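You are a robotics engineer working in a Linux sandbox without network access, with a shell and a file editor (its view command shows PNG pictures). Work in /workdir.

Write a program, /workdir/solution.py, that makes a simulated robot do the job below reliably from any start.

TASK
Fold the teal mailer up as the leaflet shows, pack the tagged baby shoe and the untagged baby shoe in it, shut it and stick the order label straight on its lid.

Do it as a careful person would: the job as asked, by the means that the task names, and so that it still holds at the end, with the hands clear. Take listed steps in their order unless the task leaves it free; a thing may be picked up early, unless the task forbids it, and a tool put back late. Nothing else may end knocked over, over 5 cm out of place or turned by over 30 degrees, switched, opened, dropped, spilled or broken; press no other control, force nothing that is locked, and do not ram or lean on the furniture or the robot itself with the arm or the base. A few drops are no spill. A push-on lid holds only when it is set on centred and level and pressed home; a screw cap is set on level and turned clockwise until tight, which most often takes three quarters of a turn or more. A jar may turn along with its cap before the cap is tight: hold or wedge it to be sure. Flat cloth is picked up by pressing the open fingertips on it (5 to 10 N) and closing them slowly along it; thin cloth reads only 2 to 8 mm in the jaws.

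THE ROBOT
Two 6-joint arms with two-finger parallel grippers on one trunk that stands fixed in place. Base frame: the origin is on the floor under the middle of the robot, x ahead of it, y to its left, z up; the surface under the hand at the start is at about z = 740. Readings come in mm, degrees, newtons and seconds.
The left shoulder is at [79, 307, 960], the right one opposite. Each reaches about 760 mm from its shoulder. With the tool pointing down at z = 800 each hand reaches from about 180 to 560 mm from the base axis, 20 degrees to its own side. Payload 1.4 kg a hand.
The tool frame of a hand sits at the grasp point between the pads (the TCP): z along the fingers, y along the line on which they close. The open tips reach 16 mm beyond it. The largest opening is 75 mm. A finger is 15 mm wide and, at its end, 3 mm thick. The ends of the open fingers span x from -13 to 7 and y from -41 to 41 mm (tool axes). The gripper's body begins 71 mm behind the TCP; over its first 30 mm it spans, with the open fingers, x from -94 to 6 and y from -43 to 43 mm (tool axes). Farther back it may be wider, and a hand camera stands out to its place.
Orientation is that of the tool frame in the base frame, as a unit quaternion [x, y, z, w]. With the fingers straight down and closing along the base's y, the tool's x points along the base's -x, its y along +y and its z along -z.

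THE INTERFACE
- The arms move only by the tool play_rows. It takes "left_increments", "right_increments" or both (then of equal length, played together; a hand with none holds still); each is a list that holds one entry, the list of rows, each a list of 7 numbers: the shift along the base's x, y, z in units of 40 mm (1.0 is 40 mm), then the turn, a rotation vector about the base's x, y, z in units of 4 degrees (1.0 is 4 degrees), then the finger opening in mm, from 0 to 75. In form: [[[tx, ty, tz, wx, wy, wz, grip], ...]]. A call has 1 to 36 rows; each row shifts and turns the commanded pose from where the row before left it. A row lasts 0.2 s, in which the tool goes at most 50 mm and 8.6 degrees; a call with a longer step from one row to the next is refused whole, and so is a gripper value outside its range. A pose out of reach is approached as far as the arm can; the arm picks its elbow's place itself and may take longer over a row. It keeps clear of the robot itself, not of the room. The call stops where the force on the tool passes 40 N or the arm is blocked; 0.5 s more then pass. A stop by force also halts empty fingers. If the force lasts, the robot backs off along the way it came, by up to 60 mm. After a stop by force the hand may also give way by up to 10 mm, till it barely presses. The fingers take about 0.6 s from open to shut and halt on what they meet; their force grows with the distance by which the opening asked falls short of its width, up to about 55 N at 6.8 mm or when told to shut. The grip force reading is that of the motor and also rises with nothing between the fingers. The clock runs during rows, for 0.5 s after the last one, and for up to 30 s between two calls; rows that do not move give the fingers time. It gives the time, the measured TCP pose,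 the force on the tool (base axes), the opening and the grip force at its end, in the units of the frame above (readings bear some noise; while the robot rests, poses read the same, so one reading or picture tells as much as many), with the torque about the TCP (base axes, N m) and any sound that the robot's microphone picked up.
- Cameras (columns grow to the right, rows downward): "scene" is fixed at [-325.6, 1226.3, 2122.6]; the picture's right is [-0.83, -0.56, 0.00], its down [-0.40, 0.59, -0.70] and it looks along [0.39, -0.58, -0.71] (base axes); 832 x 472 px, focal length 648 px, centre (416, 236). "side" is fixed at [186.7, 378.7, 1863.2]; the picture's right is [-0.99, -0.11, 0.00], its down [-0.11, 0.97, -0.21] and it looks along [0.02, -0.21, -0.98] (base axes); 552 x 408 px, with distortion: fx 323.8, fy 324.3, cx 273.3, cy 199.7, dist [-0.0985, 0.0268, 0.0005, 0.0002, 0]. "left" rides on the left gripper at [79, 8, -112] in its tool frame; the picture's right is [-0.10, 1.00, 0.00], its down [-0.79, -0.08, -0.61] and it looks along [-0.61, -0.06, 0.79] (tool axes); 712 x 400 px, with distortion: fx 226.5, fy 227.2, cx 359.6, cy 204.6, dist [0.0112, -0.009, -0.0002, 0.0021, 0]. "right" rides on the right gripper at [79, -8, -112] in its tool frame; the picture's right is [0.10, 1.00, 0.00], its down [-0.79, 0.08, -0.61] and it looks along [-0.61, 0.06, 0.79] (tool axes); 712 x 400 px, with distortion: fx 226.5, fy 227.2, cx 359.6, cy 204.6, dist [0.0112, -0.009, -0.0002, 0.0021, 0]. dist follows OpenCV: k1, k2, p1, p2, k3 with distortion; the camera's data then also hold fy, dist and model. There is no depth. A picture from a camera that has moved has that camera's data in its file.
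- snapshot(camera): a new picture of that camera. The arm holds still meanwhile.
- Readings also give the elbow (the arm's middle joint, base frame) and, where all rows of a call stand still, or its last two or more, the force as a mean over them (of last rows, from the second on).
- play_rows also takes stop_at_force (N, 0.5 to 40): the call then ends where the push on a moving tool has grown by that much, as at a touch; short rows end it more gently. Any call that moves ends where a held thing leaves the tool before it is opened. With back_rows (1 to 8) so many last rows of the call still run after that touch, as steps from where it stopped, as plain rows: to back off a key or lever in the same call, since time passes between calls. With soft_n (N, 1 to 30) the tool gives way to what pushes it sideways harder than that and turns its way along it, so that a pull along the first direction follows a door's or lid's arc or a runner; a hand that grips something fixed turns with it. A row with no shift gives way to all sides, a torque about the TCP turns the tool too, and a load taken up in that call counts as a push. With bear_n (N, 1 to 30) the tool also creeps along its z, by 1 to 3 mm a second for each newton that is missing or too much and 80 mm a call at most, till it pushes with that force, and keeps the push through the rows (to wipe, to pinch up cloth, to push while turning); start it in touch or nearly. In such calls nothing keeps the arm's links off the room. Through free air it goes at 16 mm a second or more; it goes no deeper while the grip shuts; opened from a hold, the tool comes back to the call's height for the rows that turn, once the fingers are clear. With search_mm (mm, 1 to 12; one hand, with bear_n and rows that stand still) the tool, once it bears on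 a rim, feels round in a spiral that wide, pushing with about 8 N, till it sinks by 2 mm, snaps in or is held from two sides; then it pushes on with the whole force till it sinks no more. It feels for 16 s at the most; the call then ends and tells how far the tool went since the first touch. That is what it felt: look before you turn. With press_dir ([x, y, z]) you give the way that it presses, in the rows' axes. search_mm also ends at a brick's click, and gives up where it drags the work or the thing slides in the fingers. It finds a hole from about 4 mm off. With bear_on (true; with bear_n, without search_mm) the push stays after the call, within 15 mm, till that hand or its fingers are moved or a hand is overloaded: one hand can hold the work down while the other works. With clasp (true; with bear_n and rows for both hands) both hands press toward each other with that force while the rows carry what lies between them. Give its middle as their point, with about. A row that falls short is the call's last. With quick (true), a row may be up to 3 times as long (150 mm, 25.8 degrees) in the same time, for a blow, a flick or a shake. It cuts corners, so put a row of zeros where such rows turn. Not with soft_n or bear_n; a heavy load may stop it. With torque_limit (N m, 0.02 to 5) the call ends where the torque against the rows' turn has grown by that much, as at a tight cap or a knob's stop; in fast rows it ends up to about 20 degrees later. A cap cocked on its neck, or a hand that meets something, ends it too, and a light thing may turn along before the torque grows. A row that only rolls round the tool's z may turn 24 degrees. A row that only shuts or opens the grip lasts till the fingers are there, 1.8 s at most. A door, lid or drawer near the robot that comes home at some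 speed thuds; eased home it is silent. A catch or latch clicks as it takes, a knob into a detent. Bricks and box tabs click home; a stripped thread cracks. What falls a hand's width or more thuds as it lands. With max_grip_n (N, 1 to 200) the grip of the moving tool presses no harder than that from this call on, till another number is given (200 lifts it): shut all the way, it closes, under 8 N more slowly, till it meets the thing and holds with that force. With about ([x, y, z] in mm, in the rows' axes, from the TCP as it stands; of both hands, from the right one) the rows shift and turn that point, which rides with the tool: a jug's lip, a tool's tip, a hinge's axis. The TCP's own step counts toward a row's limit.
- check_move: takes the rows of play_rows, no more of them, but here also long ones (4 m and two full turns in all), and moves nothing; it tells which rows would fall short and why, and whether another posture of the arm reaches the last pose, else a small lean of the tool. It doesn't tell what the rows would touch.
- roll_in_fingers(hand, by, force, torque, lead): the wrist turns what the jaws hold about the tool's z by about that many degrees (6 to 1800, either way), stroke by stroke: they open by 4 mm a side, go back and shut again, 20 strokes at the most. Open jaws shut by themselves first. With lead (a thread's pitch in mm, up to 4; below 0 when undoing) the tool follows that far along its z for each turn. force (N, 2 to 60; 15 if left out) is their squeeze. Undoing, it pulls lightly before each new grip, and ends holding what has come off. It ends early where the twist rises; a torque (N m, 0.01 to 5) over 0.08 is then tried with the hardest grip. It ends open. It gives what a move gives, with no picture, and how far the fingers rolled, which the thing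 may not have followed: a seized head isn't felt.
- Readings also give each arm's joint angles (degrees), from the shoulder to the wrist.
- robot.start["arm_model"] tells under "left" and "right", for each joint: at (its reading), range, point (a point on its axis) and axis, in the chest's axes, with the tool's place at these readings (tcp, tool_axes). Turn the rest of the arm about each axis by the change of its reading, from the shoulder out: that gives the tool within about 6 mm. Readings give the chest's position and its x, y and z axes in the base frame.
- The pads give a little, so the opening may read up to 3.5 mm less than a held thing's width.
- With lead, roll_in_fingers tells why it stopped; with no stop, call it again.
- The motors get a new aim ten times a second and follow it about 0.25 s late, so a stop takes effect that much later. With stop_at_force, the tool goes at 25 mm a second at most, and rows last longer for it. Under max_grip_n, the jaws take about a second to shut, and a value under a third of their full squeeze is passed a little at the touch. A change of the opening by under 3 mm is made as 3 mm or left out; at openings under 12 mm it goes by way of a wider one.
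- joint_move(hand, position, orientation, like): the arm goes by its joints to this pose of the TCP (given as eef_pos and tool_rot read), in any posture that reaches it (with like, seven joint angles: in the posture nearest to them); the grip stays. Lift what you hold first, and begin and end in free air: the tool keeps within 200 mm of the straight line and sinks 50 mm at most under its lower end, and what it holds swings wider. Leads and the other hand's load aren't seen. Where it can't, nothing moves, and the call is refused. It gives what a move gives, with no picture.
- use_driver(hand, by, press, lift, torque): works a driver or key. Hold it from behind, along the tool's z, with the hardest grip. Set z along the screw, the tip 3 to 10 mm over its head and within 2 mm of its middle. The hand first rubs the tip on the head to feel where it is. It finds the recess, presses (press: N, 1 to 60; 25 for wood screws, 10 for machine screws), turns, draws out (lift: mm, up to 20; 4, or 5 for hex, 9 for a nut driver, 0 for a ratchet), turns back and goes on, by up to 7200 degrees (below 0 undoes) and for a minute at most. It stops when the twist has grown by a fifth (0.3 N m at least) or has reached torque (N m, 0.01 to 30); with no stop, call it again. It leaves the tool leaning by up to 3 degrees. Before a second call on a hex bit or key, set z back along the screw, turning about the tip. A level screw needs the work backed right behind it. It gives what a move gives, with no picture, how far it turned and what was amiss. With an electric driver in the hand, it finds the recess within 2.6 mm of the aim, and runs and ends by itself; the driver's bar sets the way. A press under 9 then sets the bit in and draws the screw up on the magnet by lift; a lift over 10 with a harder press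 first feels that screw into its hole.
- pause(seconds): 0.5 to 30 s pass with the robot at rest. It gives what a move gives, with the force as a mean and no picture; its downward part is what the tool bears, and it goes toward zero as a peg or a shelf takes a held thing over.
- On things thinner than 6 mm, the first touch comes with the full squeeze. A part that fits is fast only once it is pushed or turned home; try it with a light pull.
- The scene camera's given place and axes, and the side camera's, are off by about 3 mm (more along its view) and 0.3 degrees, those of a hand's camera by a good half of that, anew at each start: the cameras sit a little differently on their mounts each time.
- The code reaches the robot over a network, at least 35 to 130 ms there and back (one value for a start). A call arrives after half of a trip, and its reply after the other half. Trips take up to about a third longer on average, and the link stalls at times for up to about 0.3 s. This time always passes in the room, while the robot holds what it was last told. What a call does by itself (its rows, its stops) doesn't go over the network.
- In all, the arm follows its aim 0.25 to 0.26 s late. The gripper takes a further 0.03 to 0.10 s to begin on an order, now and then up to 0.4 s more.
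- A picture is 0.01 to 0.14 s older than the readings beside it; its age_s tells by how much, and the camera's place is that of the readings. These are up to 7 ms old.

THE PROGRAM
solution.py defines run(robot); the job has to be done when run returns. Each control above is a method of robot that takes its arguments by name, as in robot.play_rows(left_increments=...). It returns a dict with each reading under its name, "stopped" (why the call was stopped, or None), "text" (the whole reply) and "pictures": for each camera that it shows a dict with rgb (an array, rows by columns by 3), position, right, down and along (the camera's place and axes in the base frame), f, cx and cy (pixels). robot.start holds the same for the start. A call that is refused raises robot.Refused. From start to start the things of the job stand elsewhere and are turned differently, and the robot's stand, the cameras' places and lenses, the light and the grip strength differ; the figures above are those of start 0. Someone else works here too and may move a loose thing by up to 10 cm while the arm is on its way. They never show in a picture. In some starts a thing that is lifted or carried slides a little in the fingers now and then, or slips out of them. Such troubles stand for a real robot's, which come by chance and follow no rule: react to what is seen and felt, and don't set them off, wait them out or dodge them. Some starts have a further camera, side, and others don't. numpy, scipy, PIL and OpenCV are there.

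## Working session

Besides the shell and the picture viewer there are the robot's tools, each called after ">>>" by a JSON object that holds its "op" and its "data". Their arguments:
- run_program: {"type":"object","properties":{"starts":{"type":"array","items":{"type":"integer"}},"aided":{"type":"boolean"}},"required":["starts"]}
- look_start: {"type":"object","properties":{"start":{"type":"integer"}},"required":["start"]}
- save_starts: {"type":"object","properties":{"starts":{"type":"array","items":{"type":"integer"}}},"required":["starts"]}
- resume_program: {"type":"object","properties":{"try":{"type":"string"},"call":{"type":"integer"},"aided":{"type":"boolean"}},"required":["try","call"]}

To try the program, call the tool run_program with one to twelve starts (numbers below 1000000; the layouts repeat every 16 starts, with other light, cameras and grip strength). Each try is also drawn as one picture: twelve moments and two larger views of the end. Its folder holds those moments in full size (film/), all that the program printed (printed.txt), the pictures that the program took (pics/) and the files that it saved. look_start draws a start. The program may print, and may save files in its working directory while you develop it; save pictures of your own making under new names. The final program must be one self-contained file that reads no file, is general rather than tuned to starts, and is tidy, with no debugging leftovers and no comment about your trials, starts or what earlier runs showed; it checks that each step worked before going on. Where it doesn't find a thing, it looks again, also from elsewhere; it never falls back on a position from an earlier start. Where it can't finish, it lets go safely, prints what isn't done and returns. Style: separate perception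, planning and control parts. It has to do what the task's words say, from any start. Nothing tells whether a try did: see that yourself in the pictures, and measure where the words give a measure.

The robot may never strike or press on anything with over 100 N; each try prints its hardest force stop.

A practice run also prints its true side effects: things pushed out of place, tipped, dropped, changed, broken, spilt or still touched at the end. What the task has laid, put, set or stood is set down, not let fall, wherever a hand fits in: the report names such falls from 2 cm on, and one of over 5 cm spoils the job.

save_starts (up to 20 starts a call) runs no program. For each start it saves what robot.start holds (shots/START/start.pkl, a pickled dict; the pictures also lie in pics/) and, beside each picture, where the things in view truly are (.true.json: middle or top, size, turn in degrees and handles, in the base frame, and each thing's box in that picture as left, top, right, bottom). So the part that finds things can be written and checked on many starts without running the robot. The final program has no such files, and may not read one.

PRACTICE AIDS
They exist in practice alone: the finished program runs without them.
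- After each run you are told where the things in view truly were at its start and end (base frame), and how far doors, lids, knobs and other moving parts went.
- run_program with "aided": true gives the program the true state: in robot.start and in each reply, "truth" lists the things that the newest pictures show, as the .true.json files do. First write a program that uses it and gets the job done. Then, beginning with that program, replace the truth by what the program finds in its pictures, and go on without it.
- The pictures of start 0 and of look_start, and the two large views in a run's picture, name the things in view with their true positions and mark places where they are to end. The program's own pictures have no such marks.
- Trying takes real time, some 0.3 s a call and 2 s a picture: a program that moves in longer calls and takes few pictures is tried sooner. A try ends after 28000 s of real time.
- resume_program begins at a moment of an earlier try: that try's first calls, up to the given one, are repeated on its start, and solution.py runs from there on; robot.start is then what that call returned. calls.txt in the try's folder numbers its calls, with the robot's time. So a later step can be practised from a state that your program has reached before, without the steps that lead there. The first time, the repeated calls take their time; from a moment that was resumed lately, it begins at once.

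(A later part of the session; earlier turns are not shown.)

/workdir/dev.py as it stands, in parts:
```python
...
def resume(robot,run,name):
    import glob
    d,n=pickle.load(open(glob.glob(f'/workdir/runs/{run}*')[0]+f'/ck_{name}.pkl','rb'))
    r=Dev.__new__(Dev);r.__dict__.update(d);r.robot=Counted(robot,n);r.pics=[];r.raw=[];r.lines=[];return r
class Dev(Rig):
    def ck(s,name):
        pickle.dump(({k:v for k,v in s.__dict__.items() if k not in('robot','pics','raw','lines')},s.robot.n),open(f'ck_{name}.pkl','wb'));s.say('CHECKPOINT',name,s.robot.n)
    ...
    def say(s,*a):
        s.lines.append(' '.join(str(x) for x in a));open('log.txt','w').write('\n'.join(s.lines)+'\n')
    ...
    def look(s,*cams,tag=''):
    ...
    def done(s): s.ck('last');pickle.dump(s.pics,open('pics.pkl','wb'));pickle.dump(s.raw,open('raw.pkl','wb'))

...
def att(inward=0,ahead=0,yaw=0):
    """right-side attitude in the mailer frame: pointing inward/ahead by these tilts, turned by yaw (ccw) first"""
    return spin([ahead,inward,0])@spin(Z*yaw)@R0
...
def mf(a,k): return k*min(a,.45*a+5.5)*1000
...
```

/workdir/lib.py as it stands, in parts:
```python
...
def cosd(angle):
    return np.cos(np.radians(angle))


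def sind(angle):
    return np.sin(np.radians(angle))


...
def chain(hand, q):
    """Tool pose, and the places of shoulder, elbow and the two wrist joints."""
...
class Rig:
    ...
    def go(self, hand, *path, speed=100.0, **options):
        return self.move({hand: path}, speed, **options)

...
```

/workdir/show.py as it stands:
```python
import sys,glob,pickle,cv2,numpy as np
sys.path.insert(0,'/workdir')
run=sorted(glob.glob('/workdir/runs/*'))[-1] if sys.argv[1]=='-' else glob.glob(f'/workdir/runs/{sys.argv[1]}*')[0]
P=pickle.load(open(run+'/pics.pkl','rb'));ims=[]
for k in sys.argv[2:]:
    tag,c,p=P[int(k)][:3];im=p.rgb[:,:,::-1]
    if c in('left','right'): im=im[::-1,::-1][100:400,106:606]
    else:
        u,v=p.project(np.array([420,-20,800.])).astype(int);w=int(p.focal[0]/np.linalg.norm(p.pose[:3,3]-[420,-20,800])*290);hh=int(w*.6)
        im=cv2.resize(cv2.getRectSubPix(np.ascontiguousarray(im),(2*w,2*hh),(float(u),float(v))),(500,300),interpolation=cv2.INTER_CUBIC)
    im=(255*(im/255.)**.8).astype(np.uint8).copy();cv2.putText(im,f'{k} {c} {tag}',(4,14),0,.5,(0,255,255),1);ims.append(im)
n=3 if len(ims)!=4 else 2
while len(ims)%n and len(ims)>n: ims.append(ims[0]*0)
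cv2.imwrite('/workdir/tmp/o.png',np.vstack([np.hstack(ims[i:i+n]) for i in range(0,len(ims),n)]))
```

```bash
cd /workdir && cat src/a_geometry.py src/b_mailer.py src/d_control.py
```

```text
import cv2
import numpy as np
from scipy.optimize import least_squares
from scipy.spatial.transform import Rotation

# =============================================================================
# Geometry (mm and degrees; poses are 4 x 4 matrices)
# =============================================================================

X, Y, Z = np.eye(3)
HANDS = ("left", "right")
SIDE = {"left": 1, "right": -1}
TABLE_Z = 740.0


class Failed(Exception):
    """A step could not be done."""


def unit(v):
    v = np.asarray(v, float)
    return v / np.linalg.norm(v, axis=-1, keepdims=True)


def cosd(angle):
    return np.cos(np.radians(angle))


def sind(angle):
    return np.sin(np.radians(angle))


def wrap(angle):
    return (angle + 180.0) % 360.0 - 180.0


def pose(rotation=np.eye(3), position=(0, 0, 0)):
    matrix = np.eye(4)
    matrix[:3, :3] = rotation
    matrix[:3, 3] = position
    return matrix


def shift(x=0.0, y=0.0, z=0.0):
    return pose(position=(x, y, z))


def spin(vector):
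    """Rotation matrix of a rotation vector in degrees."""
    return cv2.Rodrigues(np.radians(np.asarray(vector, float)))[0]


def spin_vector(rotation):
    return np.degrees(Rotation.from_matrix(rotation).as_rotvec())


def turn(axis, angle, about=(0, 0, 0)):
    rotation = spin(np.asarray(axis, float) * angle)
    return pose(rotation, np.asarray(about) - rotation @ about)


def invert(matrix):
    return pose(matrix[:3, :3].T, -matrix[:3, :3].T @ matrix[:3, 3])


def apply(matrix, points):
    return np.asarray(points, float) @ matrix[:3, :3].T + matrix[:3, 3]


def planar(x, y, yaw):
    """Frame lying on the table."""
    return shift(x, y, TABLE_Z) @ turn(Z, yaw)


def heading(matrix):
    return np.degrees(np.arctan2(matrix[1, 0], matrix[0, 0]))


def gap(a, b):
    """Distance and angle between two poses."""
    return (np.linalg.norm(a[:3, 3] - b[:3, 3]),
            np.linalg.norm(spin_vector(b[:3, :3] @ a[:3, :3].T)))


def blend(a, b, t):
    rotation = spin(t * spin_vector(b[:3, :3] @ a[:3, :3].T)) @ a[:3, :3]
    return pose(rotation, a[:3, 3] + t * (b[:3, 3] - a[:3, 3]))


def place(rotation, tool_point, target):
    """Tool pose of this rotation that puts a point of the tool on the target."""
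    return pose(rotation, np.asarray(target, float) - rotation @ tool_point)


# =============================================================================
# Arm kinematics
# =============================================================================

DOWN = np.diag([-1.0, 1.0, -1.0])
JOINT_RANGE = np.array([[-148, 173], [-88, 118], [22, 175], [-88, 88], [2, 178], [-118, 118.0]])
UPPER_ARM = 264.0
FOREARM = np.array([245.0, 0.0, 60.0])
WRIST = 74.0
WRIST_IN_TOOL = np.array([-44.0, 0.0, -166.3])


def arm_root(hand):
    return np.array([60.0, 300.0 * SIDE[hand], 960.0])


def chain(hand, q):
    """Tool pose, and the places of shoulder, elbow and the two wrist joints."""
    side = SIDE[hand]
    swing = spin(Z * -side * q[0])
    shoulder = arm_root(hand) + swing @ (20.0, 0, 0)
    elbow = shoulder + swing @ spin(Y * q[1]) @ (0, 0, UPPER_ARM)
    wrist = elbow + swing @ spin(Y * (q[1] + q[2] - 90)) @ FOREARM
    pitched = swing @ spin(Y * (q[1] + q[2] + q[3] - 180))
    cross = wrist - pitched @ (0, 0, WRIST)
    rotation = pitched @ spin(X * side * (q[4] - 90)) @ spin(Z * side * q[5]) @ DOWN
    return pose(rotation, cross - rotation @ WRIST_IN_TOOL), np.array([shoulder, elbow, wrist, cross])


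def forward(hand, q):
    return chain(hand, q)[0]


def inverse(hand, tool):
    """Joint angles for a tool pose; a pose beyond reach gives a straight elbow."""
    side = SIDE[hand]
    cross = apply(tool, WRIST_IN_TOOL) - arm_root(hand)
    azimuth = np.degrees(np.arctan2(cross[1], cross[0]))
    m = spin(Z * -azimuth) @ tool[:3, :3] @ DOWN
    lean = np.degrees(np.arcsin(np.clip(-m[1, 2], -1, 1)))
    pitch = np.degrees(np.arctan2(m[0, 2], m[2, 2]))
    roll = np.degrees(np.arctan2(m[1, 0], m[1, 1]))
    out = np.hypot(cross[0], cross[1]) - 20 + WRIST * sind(pitch)
    up = cross[2] + WRIST * cosd(pitch)
    forearm = np.linalg.norm(FOREARM)
    bend = np.arccos(np.clip((out**2 + up**2 - UPPER_ARM**2 - forearm**2) / (2 * UPPER_ARM * forearm), -1, 1))
    shoulder = np.degrees(np.arctan2(out, up)
                          - np.arctan2(forearm * np.sin(bend), UPPER_ARM + forearm * np.cos(bend)))
    elbow = np.degrees(bend + np.arctan2(FOREARM[2], FOREARM[0]))
    return np.array([-side * azimuth, shoulder, elbow, pitch + 180 - shoulder - elbow,
                     90 + side * lean, side * roll])


def joint_torque(hand, q, point, force):
    """Torques (N m) with which the joints make a point of the tool exert a force."""
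    tool, (shoulder, elbow, wrist, cross) = chain(hand, q)
    side = SIDE[hand]
    swing = spin(Z * -side * q[0])
    pitched = swing @ spin(Y * (q[1] + q[2] + q[3] - 180))
    axes = np.array([-side * Z, *[swing[:, 1]] * 3, side * pitched[:, 0], -side * tool[:3, 2]])
    levers = apply(tool, point) - np.array([arm_root(hand), shoulder, elbow, wrist, cross, cross])
    return np.cross(axes, levers) @ force / 1000


def joint_margin(q):
    return min((q - JOINT_RANGE[:, 0]).min(), (JOINT_RANGE[:, 1] - q).min())


def gravity_torque(hand, q):
    """Rough torque (N m) of the arm's own weight on each joint."""
    tool, joints = chain(hand, q)
    swing = spin(Z * -SIDE[hand] * q[0])
    out = joints @ swing[:, 0]
    grip = apply(tool, (-44, 0, -100))
    masses = np.array([1.3, 1.0, 0.5, 1.0])
    places = np.array([out[:2].mean(), out[1:3].mean(), out[3], grip @ swing[:, 0]])
    pitching = [masses[i:] @ (places[i:] - out[i]) for i in range(3)]
    leaning = -SIDE[hand] * (grip - joints[3]) @ swing[:, 1] * cosd(q[1] + q[2] + q[3] - 180)
    return 0.00981 * np.array([0, *pitching, leaning, 0])


def beads(a, b, radius, count):
    """Spheres (x, y, z, radius) along a line."""
    return np.c_[np.linspace(a, b, count), np.broadcast_to(radius, count)]


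_FINGER = np.vstack([beads((3, 2, 13), (-3, 11, -60), np.linspace(3, 12, 8), 8),
                     beads((-5, 2, 13), (-74, 11, -60), np.linspace(3, 12, 10), 10),
                     beads((-20, 8, -40), (-35, 8, -40), 9, 2), beads((-20, 11, -60), (-56, 11, -60), 12, 3)])
_BODY = np.vstack([beads((-78, y, -86), (-10, y, -86), 20, 4) for y in (-27, 0, 27)]
                  + [beads((-44, 0, -120), (-44, 0, -175), 33, 3), beads((0, 0, -125), (65, 0, -125), 15, 4),
                     [[88, 0, -124, 24]]])


def arm_spheres(hand, q, opening):
    """Spheres that cover an arm from the elbow on; the fingers come first."""
    tool, (shoulder, elbow, wrist, cross) = chain(hand, q)
    local = np.vstack([(_FINGER + (0, opening / 2, 0, 0)) * (1, sign, 1, 1) for sign in (1, -1)] + [_BODY])
    swing = spin(Z * -SIDE[hand] * q[0])
    ahead = np.cross(swing[:, 1], unit(wrist - cross))
    crook = elbow + swing @ spin(Y * (q[1] + q[2] - 90)) @ (50, 0, FOREARM[2])
    return np.vstack([np.c_[apply(tool, local[:, :3]), local[:, 3]],
                      beads(cross + 45 * ahead, cross + 72 * ahead, 37, 2), [[*wrist, 50]],
                      beads(crook, wrist, 38, 5), [[*elbow, 50]]])


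def clearance(a, b):
    """Smallest gap between two sets of spheres."""
    return (np.linalg.norm(a[:, None, :3] - b[:, :3], axis=2) - a[:, 3:] - b[:, 3]).min()


class ArmModel:
    """Maps motor readings to the true poses of a hand and its camera."""

    PLAY = np.array([0.18, 0.06, 0.03, 0.08, 0.08, 0.08])
    PRIOR = np.array([0.0] * 12 + [0.05, 0.03, 0.25, 0.2])
    SPREAD = np.array([3.0] * 6 + [2.5] * 3 + [0.17] * 3 + [0.1] * 4)

    def __init__(self, hand, mount):
        self.hand = hand
        self.mount = mount
        self.params = self.PRIOR.copy()
        self.finger_shift = np.zeros(3)

    def joint_error(self, params, torque, lag):
        return params[:6] + np.r_[0, params[12:16], 0] * torque + self.PLAY * np.tanh(lag / 0.2)

    def camera_mount(self, params):
        return pose(spin(params[9:12]) @ self.mount[:3, :3], self.mount[:3, 3] + params[6:9])

    def camera(self, posture, params=None):
        params = self.params if params is None else params
        q, torque, lag = posture
        return forward(self.hand, q + self.joint_error(params, torque, lag)) @ self.camera_mount(params)

    def camera_in_tool(self):
        return shift(*self.finger_shift) @ self.mount

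    def tool(self, posture):
        return self.camera(posture) @ invert(self.camera_in_tool())

    def joints(self, tool):
        """Motor angles at which the fingers truly take this pose."""
        q = inverse(self.hand, tool @ self.camera_in_tool() @ invert(self.camera_mount(self.params)))
        return q - self.joint_error(self.params, gravity_torque(self.hand, q - self.params[:6]), 0.0)


# =============================================================================
# The mailer (its frame: middle of the base, x to its right, y toward the lid)
# =============================================================================

CARD = 1.7
WALL_Y, WALL_H = 62.0, 58.1
SIDE_X, TOP_X, INNER_X, INNER_END = 85.9, 143.9, 148.6, 205.5
EAR_X, EAR_END = 83.3, 140.8
LID_Y, TUCK_Y, TUCK_END = 120.1, 241.8, 294.8
WING_X, WING_END = 77.4, 127.5

_FRONT = [(0, -108.8), (4.5, -109.7), (8.2, -112.2), (10.6, -115.8), (11.5, -120.1), (EAR_X, -120.1)]
_EAR = [(EAR_X, 118.9), (117, 116.4), (EAR_END, 103.1), (EAR_END, 64.0)]
_INNER = [(INNER_X, -59.7), (INNER_END, -56.9), (INNER_END, 56.9), (INNER_X, 59.7)]
_WING = [(80, 121.5), (95.6, 129.5), (107.6, 141.3), (118.9, 158.1), (WING_END, 175.3), (WING_END, 220),
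         (WING_X, 237.8)]
_TUCK = [(73.4, TUCK_Y), (73.4, 273), (71, 283), (64.4, 290.9), (53, TUCK_END), (0, TUCK_END)]


def mirrored(half):
    """A symmetric outline from its right half, counter-clockwise."""
    half = np.array(half, float)
    return np.vstack([half, (half * (-1, 1))[::-1][half[::-1, 0] > 0]])


BLANK_OUTLINE = mirrored(_FRONT + [(x, -y) for x, y in _EAR] + [(TOP_X, -WALL_Y)] + _INNER + [(TOP_X, WALL_Y)]
                         + _EAR[::-1] + _WING + _TUCK)


def _panels():
    """Name -> (parent, a point on the crease, the way the flat panel runs from it, corners)."""
    panels = {
        "base": (None, (0, 0), (0, 0), mirrored([(SIDE_X, -WALL_Y), (SIDE_X, WALL_Y)])),
        "front": ("base", (0, -WALL_Y), (0, -1), mirrored(_FRONT + [(EAR_X, -WALL_Y)])),
        "back": ("base", (0, WALL_Y), (0, 1), mirrored([(EAR_X, WALL_Y), (EAR_X, LID_Y)])),
        "lid": ("back", (0, LID_Y), (0, 1), mirrored([(WING_X, LID_Y), (WING_X, TUCK_Y)])),
        "tuck": ("lid", (0, TUCK_Y), (0, 1), mirrored(_TUCK))}
    ear = np.array(_EAR + [(EAR_X, 64.0)])
    halves = {
        "front ear": ("front", EAR_X, (ear * (1, -1))),
        "back ear": ("back", EAR_X, ear[::-1]),
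        "outer": ("base", SIDE_X, [(SIDE_X, -WALL_Y), (TOP_X, -WALL_Y), (TOP_X, WALL_Y), (SIDE_X, WALL_Y)]),
        "top": ("outer", TOP_X, [(TOP_X, -60.0), (INNER_X, -59.7), (INNER_X, 59.7), (TOP_X, 60.0)]),
        "inner": ("top", INNER_X, _INNER),
        "wing": ("lid", WING_X, [(WING_X, 121.5)] + _WING)}
    for hand in HANDS:
        sign = -SIDE[hand]
        for name, (parent, x, corners) in halves.items():
            parent = parent if parent in panels else f"{hand} {parent}"
            panels[f"{hand} {name}"] = (parent, (sign * x, 0), (sign, 0), (np.array(corners) * (sign, 1))[::sign])
    return panels


PANELS = _panels()


class Mailer:
    """Where the mailer lies and how far each of its creases is folded."""

    def __init__(self, frame, folds=None):
        self.frame = frame
        self.folds = {name: 0.0 for name in PANELS} | (folds or {})

    def with_folds(self, folds):
        return Mailer(self.frame, self.folds | folds)

    def panel_frames(self):
        """For each panel the pose that takes its place in the flat blank to the room."""
        frames = {None: self.frame}
        for name, (parent, crease, run, _) in PANELS.items():
            frames[name] = frames[parent] @ turn((run[1], -run[0], 0), self.folds[name], (*crease, CARD / 2))
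        del frames[None]
        return frames

    def polygons(self):
        return {name: apply(frame, np.c_[PANELS[name][3], np.full(len(PANELS[name][3]), CARD / 2)])
                for name, frame in self.panel_frames().items()}


# =============================================================================
# Control
# =============================================================================

class Way:
    """A waypoint: tool pose, finger opening and the force (N) that a point of the tool is to exert."""

    def __init__(self, tool=None, opening=None, push=(0, 0, 0), point=(0, 0, 16)):
        self.tool, self.opening = tool, opening
        self.push, self.point = np.asarray(push, float), np.asarray(point, float)


class Arm:
    """What is known of one arm: its model, its readings and what it was last told."""

    FRICTION = np.array([0.3, 0.4, 0.35, 0.38, 0.44, 0.38])
    FRICTION_PER_LOAD = np.array([0.04, 0.055, 0.06, 0.15, 0.25, 0.15])
    STIFFNESS = np.radians([80.0, 80.0, 80.0, 10.0, 10.0, 10.0])

    def __init__(self, hand, start):
        self.hand = hand
        self.reading = start
        tool = pose(np.array(start["arm_model"][hand]["tool_axes"]).T, start[hand + "_eef_pos"])
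        self.model = ArmModel(hand, invert(tool) @ Picture(start["pictures"][hand]).pose)
        self.opening = min(75.0, self.width)
        self.rebase()

    def read_pose(self):
        return pose(Rotation.from_quat(self.reading[self.hand + "_tool_rot"]).as_matrix(),
                    self.reading[self.hand + "_eef_pos"])

    def posture(self):
        q = inverse(self.hand, self.read_pose())
        return q, gravity_torque(self.hand, q), q - inverse(self.hand, self.command)

    @property
    def tool(self):
        """Where the fingers truly are."""
        return self.model.tool(self.posture())

    @property
    def goal(self):
        """Where the fingers were last sent."""
        return self.model.tool((self.aim, gravity_torque(self.hand, self.aim), 0.0))

    @property
    def width(self):
        return self.reading[self.hand + "_width"]

    @property
    def force(self):
        return np.array(self.reading[self.hand + "_force"])

    def row_to(self, q, opening, torque):
        """Row that sends the joints to q with this torque, their friction made up for."""
        self.slack = np.clip(self.slack + (q - self.aim) / 0.2, -1, 1)
        self.trim = self.trim * np.exp(-np.abs(q - self.aim) / 8)
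        self.aim, self.opening, self.torque = q, opening, torque
        friction = self.FRICTION + self.FRICTION_PER_LOAD * np.abs(torque - gravity_torque(self.hand, q))
        wanted = q + friction * self.slack + self.trim + torque / self.STIFFNESS
        target = forward(self.hand, np.clip(wanted, JOINT_RANGE[:, 0] + 0.5, JOINT_RANGE[:, 1] - 0.5))
        step = (target[:3, 3] - self.command[:3, 3]) / 40
        twist = spin_vector(target[:3, :3] @ self.command[:3, :3].T) / 4
        self.command = target
        return [float(v) for v in (*step, *twist, np.clip(opening, 0, 75))]

    def rebase(self):
        """After a stop the robot's command is where the arm stands."""
        self.command = self.read_pose()
        self.aim = self.posture()[0]
        self.trim, self.slack, self.torque = np.zeros((3, 6))


class Rig:
    """Both arms: moves through true poses, and pictures with true camera poses."""

    def __init__(self, robot):
        self.robot = robot
        self.arms = {hand: Arm(hand, robot.start) for hand in HANDS}
        self.cameras = list(robot.start["pictures"])

    def __getitem__(self, hand):
        return self.arms[hand]

    def take(self, reply):
        for arm in self.arms.values():
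            arm.reading = reply
        return reply

    def snapshot(self, camera):
        picture = Picture(self.robot.snapshot(camera=camera)["pictures"][camera])
        if camera in HANDS:
            picture.taken_by(self[camera])
        return picture

    def play(self, tracks, **options):
        """Plays lists of (joint angles, opening, torque), one per hand. False if the robot stopped early."""
        count = len(next(iter(tracks.values())))
        for first in range(0, count, 36):
            rows = {hand + "_increments": [[self[hand].row_to(*step) for step in track[first:first + 36]]]
                    for hand, track in tracks.items()}
            reply = self.take(self.robot.play_rows(**rows, **options))
            if reply["stopped"] or "out of reach" in reply["text"]:
                for hand in tracks:
                    self[hand].rebase()
                return False
        return True

    def move(self, paths, speed=100.0, **options):
        """Goes through waypoints, each a tool pose or a Way; the hands keep in step."""
        tracks = {hand: [] for hand in paths}
        last = {hand: (self[hand].goal, self[hand].opening, self[hand].torque) for hand in paths}
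        for index in range(max(len(path) for path in paths.values())):
            ends = dict(last)
            for hand, path in paths.items():
                if index < len(path):
                    way = path[index] if isinstance(path[index], Way) else Way(path[index])
                    tool = last[hand][0] if way.tool is None else way.tool
                    ends[hand] = (tool, last[hand][1] if way.opening is None else way.opening,
                                  joint_torque(hand, inverse(hand, tool), way.point, way.push))
            gaps = np.array([(*gap(last[hand][0], ends[hand][0]),
                              np.abs((ends[hand][2] - last[hand][2]) / Arm.STIFFNESS).max())
                             for hand in paths]).max(axis=0)
            count = int(max(1, np.ceil(gaps / (0.2 * speed, min(6.0, 0.08 * speed), 1.5)).max()))
            for hand in paths:
                for t in np.arange(1, count + 1) / count:
                    q = self[hand].model.joints(blend(last[hand][0], ends[hand][0], t))
                    if joint_margin(q) < -3:
                        raise Failed(f"the {hand} hand cannot reach where it is needed")
                    tracks[hand].append((q, *(a + t * (b - a) for a, b in zip(last[hand][1:], ends[hand][1:]))))
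            last = ends
        return self.play(tracks, **options)

    def go(self, hand, *path, speed=100.0, **options):
        return self.move({hand: path}, speed, **options)

    def grip(self, hand, opening, **options):
        self.play({hand: [(self[hand].aim, opening, self[hand].torque)] * 2}, **options)
        return self[hand].width

    def settle(self, *hands, within=1.0, tries=4):
        """Trims the commands of free hands until they rest where they were sent."""
        for _ in range(tries):
            off = [self[hand] for hand in hands if gap(self[hand].tool, self[hand].goal)[0] > within]
            if not off:
                break
            for arm in off:
                error = arm.aim - arm.posture()[0]
                behind = error * arm.slack > 0
                arm.trim = np.clip(arm.trim + np.where(behind, 0.9, 0.3) * error, -2.0, 2.0)
                arm.slack = np.where(np.abs(error) > 0.12, np.sign(error), arm.slack)
            self.play({arm.hand: [(arm.aim, arm.opening, arm.torque)] for arm in off})
```

```bash
cd /workdir && cat src/c_perception.py
```

```text
# =============================================================================
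# Perception
# =============================================================================

class Picture:
    """A picture with its camera's lens and pose."""

    def __init__(self, data):
        self.rgb = np.asarray(data["rgb"])
        self.height, self.width = self.rgb.shape[:2]
        self.focal = np.array([data["f"], data.get("fy", data["f"])], float)
        self.centre = np.array([data["cx"], data["cy"]], float)
        self.distortion = np.array(data.get("dist", np.zeros(5)), float)
        axes = np.array([data["right"], data["down"], data["along"]], float).T
        self.pose = pose(Rotation.from_matrix(axes).as_matrix(), data["position"])
        self.hand = self.posture = self.opening = None

    def taken_by(self, arm):
        self.hand, self.posture, self.opening = arm.hand, arm.posture(), arm.width
        self.pose = arm.model.camera(self.posture)

    def project(self, points, camera=None):
        """Pixels of points; those behind the camera or far off its axis come out far outside."""
        local = apply(invert(self.pose if camera is None else camera), points)
        depth = np.maximum(local[..., 2], 1e-3)
        x, y = local[..., 0] / depth, local[..., 1] / depth
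        k1, k2, p1, p2, k3 = self.distortion
        r2 = np.minimum(x * x + y * y, 3.6)
        radial = 1 + r2 * (k1 + r2 * (k2 + r2 * k3))
        xc, yc = np.clip(x, -2, 2), np.clip(y, -2, 2)
        u = x * radial + 2 * p1 * xc * yc + p2 * (r2 + 2 * xc * xc)
        v = y * radial + p1 * (r2 + 2 * yc * yc) + 2 * p2 * xc * yc
        return np.clip(np.stack([u, v], -1) * self.focal + self.centre, -2e4, 2e4)

    def rays(self, pixels, camera=None):
        lens = np.array([[self.focal[0], 0, self.centre[0]], [0, self.focal[1], self.centre[1]], [0, 0, 1]])
        flat = cv2.undistortPoints(np.asarray(pixels, float).reshape(-1, 1, 2), lens, self.distortion)[:, 0]
        return unit(np.c_[flat, np.ones(len(flat))] @ (self.pose if camera is None else camera)[:3, :3].T)

    def at_height(self, pixels, z):
        rays = self.rays(pixels)
        return self.pose[:3, 3] + rays * ((z - self.pose[2, 3]) / rays[:, 2:])

    def inside(self, pixels, border=4):
        return ((pixels >= border) & (pixels <= np.array([self.width, self.height]) - 1 - border)).all(-1)


def sample(image, pixels):
    """Bilinear values of an image on a two-dimensional array of pixels."""
    pixels = pixels.astype(np.float32)
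    return cv2.remap(image, pixels[..., 0], pixels[..., 1], cv2.INTER_LINEAR, borderMode=cv2.BORDER_REPLICATE)


def tealness(rgb):
    rgb = rgb.astype(np.float32)
    return (rgb[..., 1] + rgb[..., 2]) / 2 - rgb[..., 0]


def outline_samples(polygon, spacing=4.0):
    """Points along a counter-clockwise polygon, with their outward normals."""
    points, normals = [], []
    for a, b in zip(polygon, np.roll(polygon, -1, axis=0)):
        length = np.linalg.norm(b - a)
        if length >= 6:
            along = (b - a) / length
            for distance in np.linspace(2.5, length - 2.5, max(1, int(length / spacing))):
                points.append([*(a + along * distance), 0])
                normals.append([along[1], -along[0], 0])
    return np.array(points), np.array(normals)


def edge_normals(picture, camera, points, normals, tangents):
    """Pixels of edge points, and the unit image normals that point out of the shape."""
    pixels = picture.project(points, camera)
    along = picture.project(points + tangents, camera) - pixels
    across = np.c_[along[:, 1], -along[:, 0]] / (np.linalg.norm(along, axis=1, keepdims=True) + 1e-9)
    outward = ((picture.project(points + normals, camera) - pixels) * across).sum(1)
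    return pixels, across * np.sign(outward)[:, None]


def find_edges(image, pixels, normals, span, level=0.0, contrast=12.0):
    """Searches along the normals for a fall from above the level to below it."""
    offsets = np.arange(-span - 3, span + 3.01, 0.5)
    profile = sample(image, pixels[:, None] + normals[:, None] * offsets[None, :, None]) - level
    fall = (profile[:, 4:-8] - profile[:, 8:-4]) * ((profile[:, :-12] > contrast) & (profile[:, 12:] < -contrast))
    best = np.clip(fall.argmax(1), 1, fall.shape[1] - 2)
    before, peak, after = (fall[np.arange(len(best)), best + k] for k in (-1, 0, 1))
    found = (peak > 0.7 * contrast) & (before > 0) & (after > 0)
    fraction = np.clip(0.5 * (before - after) / (before - 2 * peak + after - 1e-6), -1, 1)
    return pixels + normals * (offsets[best + 6] + 0.5 * fraction)[:, None], found


def robust_steps(residuals, count, scale, damping, rounds=4):
    """Gauss-Newton from zero with Cauchy weights; gives the solution and its residuals."""
    x = np.zeros(count)
    for _ in range(rounds):
        r = residuals(x)
        jacobian = np.array([(residuals(x + 1e-3 * e) - r) / 1e-3 for e in np.eye(count)]).T
        weight = 1 / (1 + (r / scale) ** 2)
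        x = x - np.linalg.solve(jacobian.T @ (jacobian * weight[:, None]) + np.diag(damping),
                                jacobian.T @ (weight * r) + damping * x)
    return x, residuals(x)


def fit_blank(picture, camera, spans=(25, 16, 10, 6, 4, 3, 3)):
    """Pose of the camera over the flat blank and the outline points that it sees, or None."""
    image = cv2.GaussianBlur(tealness(picture.rgb), (0, 0), 0.6)
    points, normals = outline_samples(BLANK_OUTLINE)
    tangents = np.cross(Z, normals)
    for span in spans:
        facing = ((camera[:3, 3] - points) * normals).sum(1) > 0
        points[:, 2] = np.where(facing, CARD / 2, CARD)
        pixels, across = edge_normals(picture, camera, points, normals, tangents)
        edges, found = find_edges(image, pixels, across, span)
        found &= picture.inside(pixels)
        if found.sum() < 40:
            return None

        def moved(x):
            return pose(spin(x[:3]) @ camera[:3, :3], camera[:3, 3] + x[3:])

        step, errors = robust_steps(
            lambda x: ((picture.project(points[found], moved(x)) - edges[found]) * across[found]).sum(1),
            6, span / 5, np.array([0.03] * 3 + [0.003] * 3))
        camera = moved(step)
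    good = np.abs(errors) < 1.0
    return (camera, points[found][good]) if good.sum() >= 60 and good.mean() > 0.75 else None


FINGERTIPS = np.array([[5.5, -39.7, 16.0], [5.5, 39.7, 16.0]])


def fingertip_pixels(picture, mount):
    """Pixels of the two open fingertips in a hand camera's picture."""
    image = picture.rgb.max(2).astype(np.float32)
    tips = []
    for u, v in np.round(picture.project(FINGERTIPS, mount)).astype(int):
        patch = cv2.resize(image[v - 14:v + 22, u - 18:u + 18], None, fx=4, fy=4, interpolation=cv2.INTER_CUBIC)
        level = (np.percentile(patch[-40:], 15) + np.median(patch[:24])) / 2
        labels = cv2.connectedComponents((patch < level).astype(np.uint8))[1]
        rows, columns = np.nonzero(labels == np.bincount(labels[-8:].ravel(), minlength=2)[1:].argmax() + 1)
        if len(rows) < 100:
            return np.full((2, 2), np.nan)
        near = (rows >= rows.min() + 6) & (rows < rows.min() + 22)
        tips.append([u - 18.5 + (columns[near].mean() + 0.5) / 4, v - 14.5 + rows.min() / 4])
    return np.array(tips)


def calibrate_fingers(model, pictures):
    """Finds where the camera sits relative to the fingertips."""
    tips = np.nanmedian([fingertip_pixels(p, model.mount) for p in pictures], axis=0)
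    model.finger_shift = least_squares(
        lambda x: np.r_[(pictures[0].project(FINGERTIPS, shift(*x) @ model.mount) - tips).ravel() / 0.3, x / 2.5],
        np.zeros(3)).x


def calibrate_arms(models, views, blank):
    """Fits both arm models and the blank's frame to views (picture, camera over the blank, points)."""
    size = len(ArmModel.PRIOR)
    seen = [(picture, points[::len(points) // 16], camera) for picture, camera, points in views]
    seen = [(picture, points, picture.project(points, camera)) for picture, points, camera in seen]
    start = np.array([blank[0, 3], blank[1, 3], heading(blank)])

    def residuals(x):
        params = dict(zip(HANDS, x[3:].reshape(2, size)))
        frame = planar(*x[:3])
        errors = [(picture.project(apply(frame, points),
                                   models[picture.hand].camera(picture.posture, params[picture.hand]))
                   - pixels).ravel() * 4 / np.sqrt(len(points)) for picture, points, pixels in seen]
        priors = [(params[hand] - ArmModel.PRIOR) / ArmModel.SPREAD for hand in HANDS]
        return np.concatenate(errors + priors + [(x[:3] - start) / (6, 6, 1)])

    fit = least_squares(residuals, np.concatenate([start] + [models[hand].params for hand in HANDS]), max_nfev=8)
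    for hand, params in zip(HANDS, fit.x[3:].reshape(2, size)):
        models[hand].params = params
    return planar(*fit.x[:3]), np.sqrt(2 * fit.cost / len(views)) / 4
```

>>> {"op": "resume_program", "data": {"try": "038_start3", "call": 33, "aided": true}}

```text
start 3: the program ran to its end; ended at 70 s after 9 calls; force stops 0; side effects: mailer is still touched; picture: runs/039_start3/film.png
truly, at the start (base frame, mm): teal mailer middle [431.0, -43.0, 741.0], turned -87.0 degrees; tagged baby shoe middle [430.0, 258.0, 761.0], turned 87.0 degrees; teal mailer inside top [435.0, -43.0, 742.0], turned -87.0 degrees; untagged baby shoe middle [610.0, 205.0, 761.0], turned -59.0 degrees; order label middle [542.0, -427.0, 815.0], turned -55.0 degrees; teal mailer right front ear middle [347.0, -159.0, 741.0], turned to -0.0 degrees (shut 90.0, open 0.0); teal mailer left front ear middle [335.0, 63.0, 741.0], turned to -0.0 degrees (shut 90.0, open 0.0); teal mailer right wall top middle [439.0, -189.0, 741.0], turned to 0.0 degrees (shut 90.0, open 0.0); teal mailer right outer wall middle [437.0, -158.0, 741.0], turned to 0.0 degrees (shut 90.0, open 0.0); teal mailer right inner wall middle [440.0, -220.0, 741.0], turned to 0.0 degrees (shut 90.0, open 0.0); teal mailer left wall top middle [423.0, 103.0, 741.0], turned to 0.0 degrees (shut 90.0, open 0.0); teal mailer left inner wall middle [421.0, 134.0, 741.0], turned to 0.0 degrees (shut 90.0, open 0.0); teal mailer left outer wall middle [425.0, 72.0, 741.0], turned to 0.0 degrees (shut 90.0, open 0.0); teal mailer front wall middle [340.0, -48.0, 741.0], turned to 0.0 degrees (shut 90.0, open 0.0); teal mailer right back ear middle [526.0, -149.0, 741.0], turned to 0.0 degrees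 (shut 90.0, open 0.0); teal mailer left back ear middle [514.0, 73.0, 741.0], turned to 0.0 degrees (shut 90.0, open 0.0)
truly, at the end (base frame, mm): teal mailer middle [388.0, -8.0, 741.0], turned -167.0 degrees; tagged baby shoe middle [430.0, 258.0, 761.0], turned 87.0 degrees; teal mailer inside top [389.0, -12.0, 742.0], turned -167.0 degrees; untagged baby shoe middle [610.0, 205.0, 761.0], turned -59.0 degrees; order label middle [542.0, -427.0, 815.0], turned -55.0 degrees; teal mailer front wall middle [372.0, 59.0, 769.0], turned to 76.9 degrees (shut 90.0, open 0.0); teal mailer tuck flap middle [450.0, -268.0, 741.0], turned to 0.7 degrees (shut 90.0, open 0.0); teal mailer right outer wall middle [276.0, -34.0, 741.0], turned to 0.0 degrees (shut 90.0, open 0.0); teal mailer right front ear middle [263.0, 38.0, 767.0], turned to -11.0 degrees (shut 90.0, open 0.0); teal mailer back wall middle [409.0, -96.0, 741.0], turned to 0.1 degrees (shut 90.0, open 0.0); teal mailer left outer wall middle [500.0, 19.0, 741.0], turned to 0.0 degrees (shut 90.0, open 0.0); teal mailer left front ear middle [478.0, 89.0, 767.0], turned to -11.0 degrees (shut 90.0, open 0.0); teal mailer right wall top middle [246.0, -42.0, 741.0], turned to -0.0 degrees (shut 90.0, open 0.0); teal mailer lid middle [430.0, -184.0, 741.0], turned to -0.2 degrees (shut 90.0, open 0.0); teal mailer right back ear middle [301.0, -121.0, 741.0], turned to 0.2 degrees (shut 90.0, open 0.0); label feeder middle [575.0, -404.0, 777.0], turned -55.0 degrees
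truly, parts that move: teal mailer right front ear turns from 90 (shut) to 0 (open) degrees: -0 at the start, -25.4 to 0.1 on the way, -11 at the end; teal mailer left front ear turns from 90 (shut) to 0 (open) degrees: -0 at the start, -25.4 to 0.1 on the way, -11 at the end; teal mailer right wall top turns from 90 (shut) to 0 (open) degrees: 0 at the start, 0 to 0 on the way, -0 at the end; teal mailer right outer wall turns from 90 (shut) to 0 (open) degrees: 0 at the start, 0 to 0.1 on the way, 0 at the end; teal mailer right inner wall turns from 90 (shut) to 0 (open) degrees: 0 at the start, 0 to 0 on the way, -0 at the end; teal mailer left wall top turns from 90 (shut) to 0 (open) degrees: 0 at the start, 0 to 0.2 on the way, 0.2 at the end; teal mailer left inner wall turns from 90 (shut) to 0 (open) degrees: 0 at the start, 0 to 0 on the way, 0 at the end; teal mailer left outer wall turns from 90 (shut) to 0 (open) degrees: 0 at the start, 0 to 0 on the way, 0 at the end
```

```bash
cd /workdir && cat $(ls -d runs/* | tail -1)/log.txt
```

```text
lift -4 6 0.6 [301.1 -12.5  -1.6] [291.3 -11.3  -1.2] r 54.8 a 27.7 True
LOOK 0  [388.0, -8.0, 741.0] -167.0 tilt 0 {'T': 7.8, 'F': 76.9, 'Rfe': -11.0, 'lid': 9.9, 'B': 1.8, 'Lfe': -11.0, 'Rw': 0.3}
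LOOK 1  [388.0, -8.0, 741.0] -167.0 tilt 0 {'F': 76.9, 'T': 0.7, 'Rfe': -11.0, 'Lfe': -11.0}
CHECKPOINT last 42
```

```bash
cd /workdir && python3 show.py - 0 1; ls runs/039_start3/film; cat runs/039_start3/calls.txt | tail -12 | cut -c1-200
```

```text
00_24s.png
01_29s.png
02_36s.png
03_36s.png
04_42s.png
05_47s.png
06_53s.png
07_59s.png
08_64s.png
09_64s.png
10_70s.png
11_70s.png
31 54.9 s play_rows
32 56.1 s play_rows
33 58.9 s play_rows
34 59.9 s play_rows
35 60.9 s play_rows
36 62.3 s play_rows
37 64.2 s play_rows
38 67.7 s play_rows
39 68.8 s play_rows
40 68.9 s snapshot
41 70.1 s play_rows
42 70.2 s snapshot
```

View /workdir/runs/039_start3/film.png

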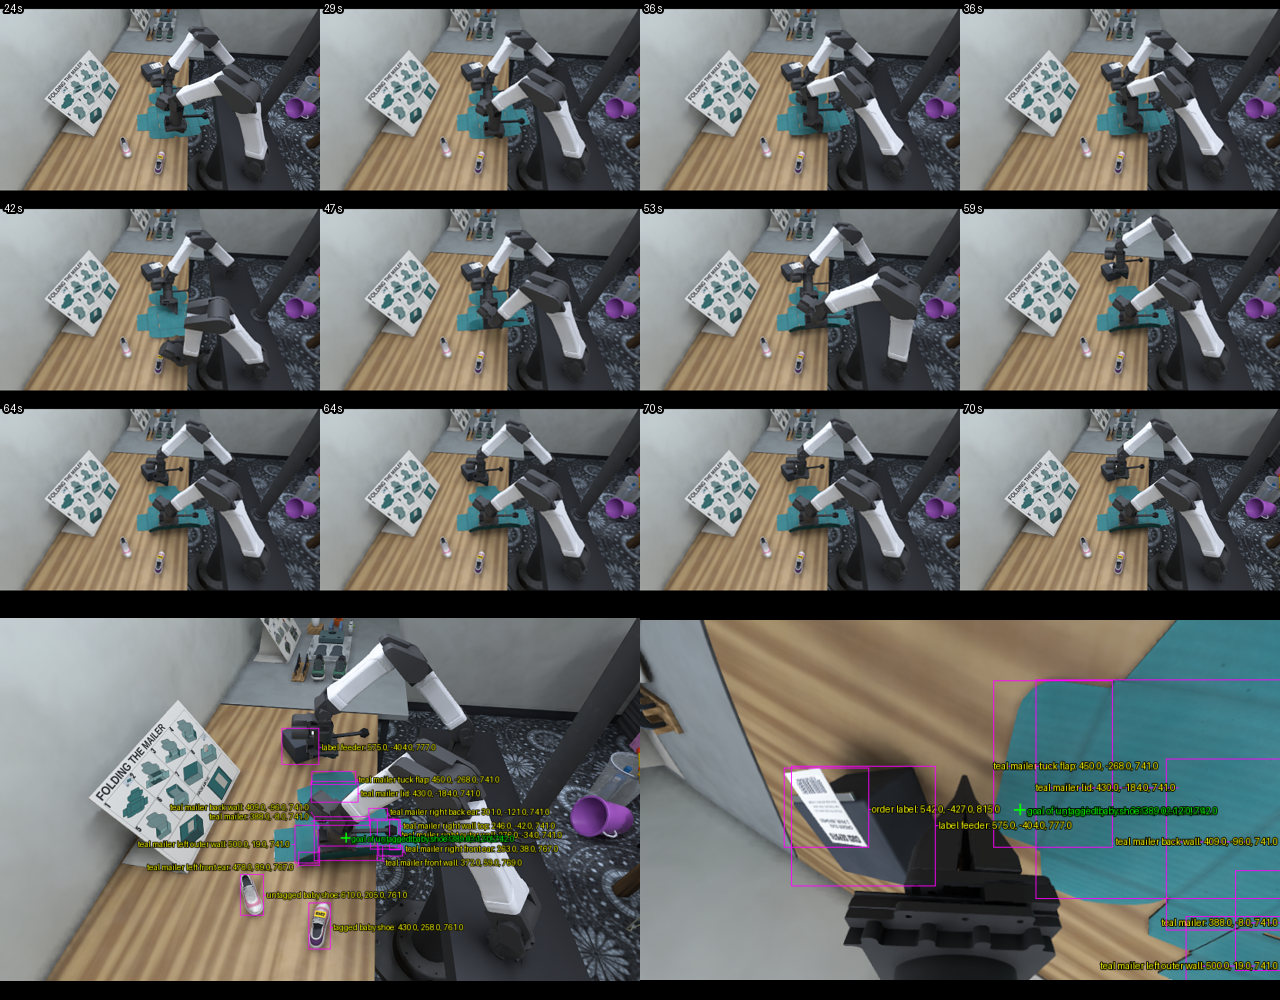

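```bash
cd /workdir
cat dry.py; cat > solution.py <<'E'
import sys
sys.path.insert(0,'/workdir')
from dev import *
def run(robot):
    r=resume(robot,'038','held2')
    try: exp(r)
    finally: r.done()
def wing(r,h,sy,x=195):
    run=sy*Y;hinge=np.array([x,sy*77.4,0]);L=50.1;k=.002
    R=att(20,0,90);s=np.sign(R[:,1]@-run);tp=np.array([5,3*s,16])
    u=lambda a:run*cosd(a)+Z*sind(a);t=lambda a:Z*cosd(a)-run*sind(a)
    R1=r.lift(h,R,tp,hinge[:2],run[:2],L,k,36,mid=26,var=[(-4,5,.6)]*3);r.look(h)
    r.go(h,r.w(h,R,tp,hinge+L*u(36)+15*run+5*Z),r.w(h,R,tp,hinge+60*run+8*Z),r.w(h,R,tp,hinge+58*run+3*Z),speed=80);r.look(h)
    c=tp+[0,2*s,-7]
    r.go(h,*[r.w(h,R,c,hinge+L*u(a),mf(a,k)/L*t(a)-F*u(a)) for a,F in((12,0),(12,4),(25,4),(40,3),(55,2))],speed=40);r.say(r.now(h,tp));r.look(h)
    r.go(h,*[r.w(h,R,tp,hinge+q*u(a),(mf(a,k)/q+e)*t(a)) for q,a,e in((35,75,0),(35,100,0),(35,125,0))],speed=50);r.say(r.now(h,tp));r.look(h)
    r.go(h,*[r.w(h,R,tp,hinge+q*u(a),(mf(a,k)/q+e)*t(a)) for q,a,e in((36,150,0),(36,170,1),(36,175,6))],speed=40);r.say(r.now(h,tp));r.look(h)
    r.go(h,*[r.w(h,R,tp,hinge+q*u(a)) for q,a in((36,165),(40,130),(65,100))],speed=100);r.look(h,'scene')
def exp(r):
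    h,g='right','left'
    r.off(g,70);r.press(g,att(48),[-160,-10],25)
    r.ck('onlid')
    wing(r,h,1);r.ck('far')
    wing(r,h,-1);r.ck('near')
E
python3 dry.py
```

```text
"""kinematic dry run of solution.py: python3 dry.py [start]"""
import sys,os,runpy
sys.path.insert(0,'/workdir')
import dev
from dev import *
from util import load,truth
class Fake:
    Refused=RuntimeError
    def __init__(s,n):
        s.start=load(n);s.start['truth']=list(truth(n).values());s.r={k:v for k,v in s.start.items() if k.startswith(('left_','right_'))};s.t=0
        s.cmd={h:pose(Rotation.from_quat(s.start[h+'_tool_rot']).as_matrix(),s.start[h+'_eef_pos']) for h in HANDS};s.worst={}
    def reply(s): return dict(s.r,stopped=None,text='',clock=s.t,truth=s.start['truth'],pictures=s.start['pictures'])
    def snapshot(s,camera): return s.reply()
    def pause(s,seconds): return s.reply()
    def play_rows(s,**k):
        for h in HANDS:
            for row in k.get(h+'_increments',[[]])[0]:
                assert np.linalg.norm(row[:3])*40<=50*(3 if k.get('quick') else 1) and np.linalg.norm(row[3:6])*4<=8.6*(3 if k.get('quick') else 1),('row too long',row)
                s.t+=.2
        for h in HANDS:
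            a=s.rig[h];q=a.aim;T=forward(h,q);s.r[h+'_eef_pos']=T[:3,3];s.r[h+'_tool_rot']=Rotation.from_matrix(T[:3,:3]).as_quat();s.r[h+'_width']=a.opening
        return s.reply()
F=Fake(int(sys.argv[1]) if len(sys.argv)>1 else 3)
play=Rig.play;W={}
def checked(s,tracks,**o):
    F.rig=s
    import traceback
    line=[f.lineno for f in traceback.extract_stack() if f.filename.endswith('solution.py')][-1]
    for i in range(len(next(iter(tracks.values())))):
        S={};v={}
        for h in HANDS:
            q,w,tq=tracks[h][i] if h in tracks else (s[h].aim,s[h].opening,s[h].torque)
            qt=q+s[h].model.joint_error(s[h].model.params,gravity_torque(h,q),0.);S[h]=arm_spheres(h,qt,w)
            if h in tracks: v['mg'+h[0]]=(joint_margin(q+tq/Arm.STIFFNESS),6);v['tab'+h[0]]=((S[h][46:,2]-S[h][46:,3]).min()-740,6);v['xmin'+h[0]]=((S[h][:-7,0]-S[h][:-7,3]).min(),130)
        v['hh']=(clearance(*S.values()),15)
        for k,(x,lim) in v.items():
            if x<lim: W[line,k]=min(W.get((line,k),1e9),x)
    return play(s,tracks,**o)
Rig.play=checked
Dev.done=lambda s:None;Dev.ck=lambda s,n:None;Dev.say=lambda s,*a:s.lines.append('')
_look=Dev.look
def look(s,*a,**k):
    _look(s,*a,**k);s.ang={}
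Dev.look=look;Dev.resync=lambda s:None
os.chdir('/workdir/tmp')
try: runpy.run_path('/workdir/solution.py')['run'](F)
finally: print('dry: time',round(F.t),{f'L{l} {k}':round(v) for (l,k),v in W.items()})
dry: time 38 {'L17 hh': 14, 'L18 hh': 14}
```

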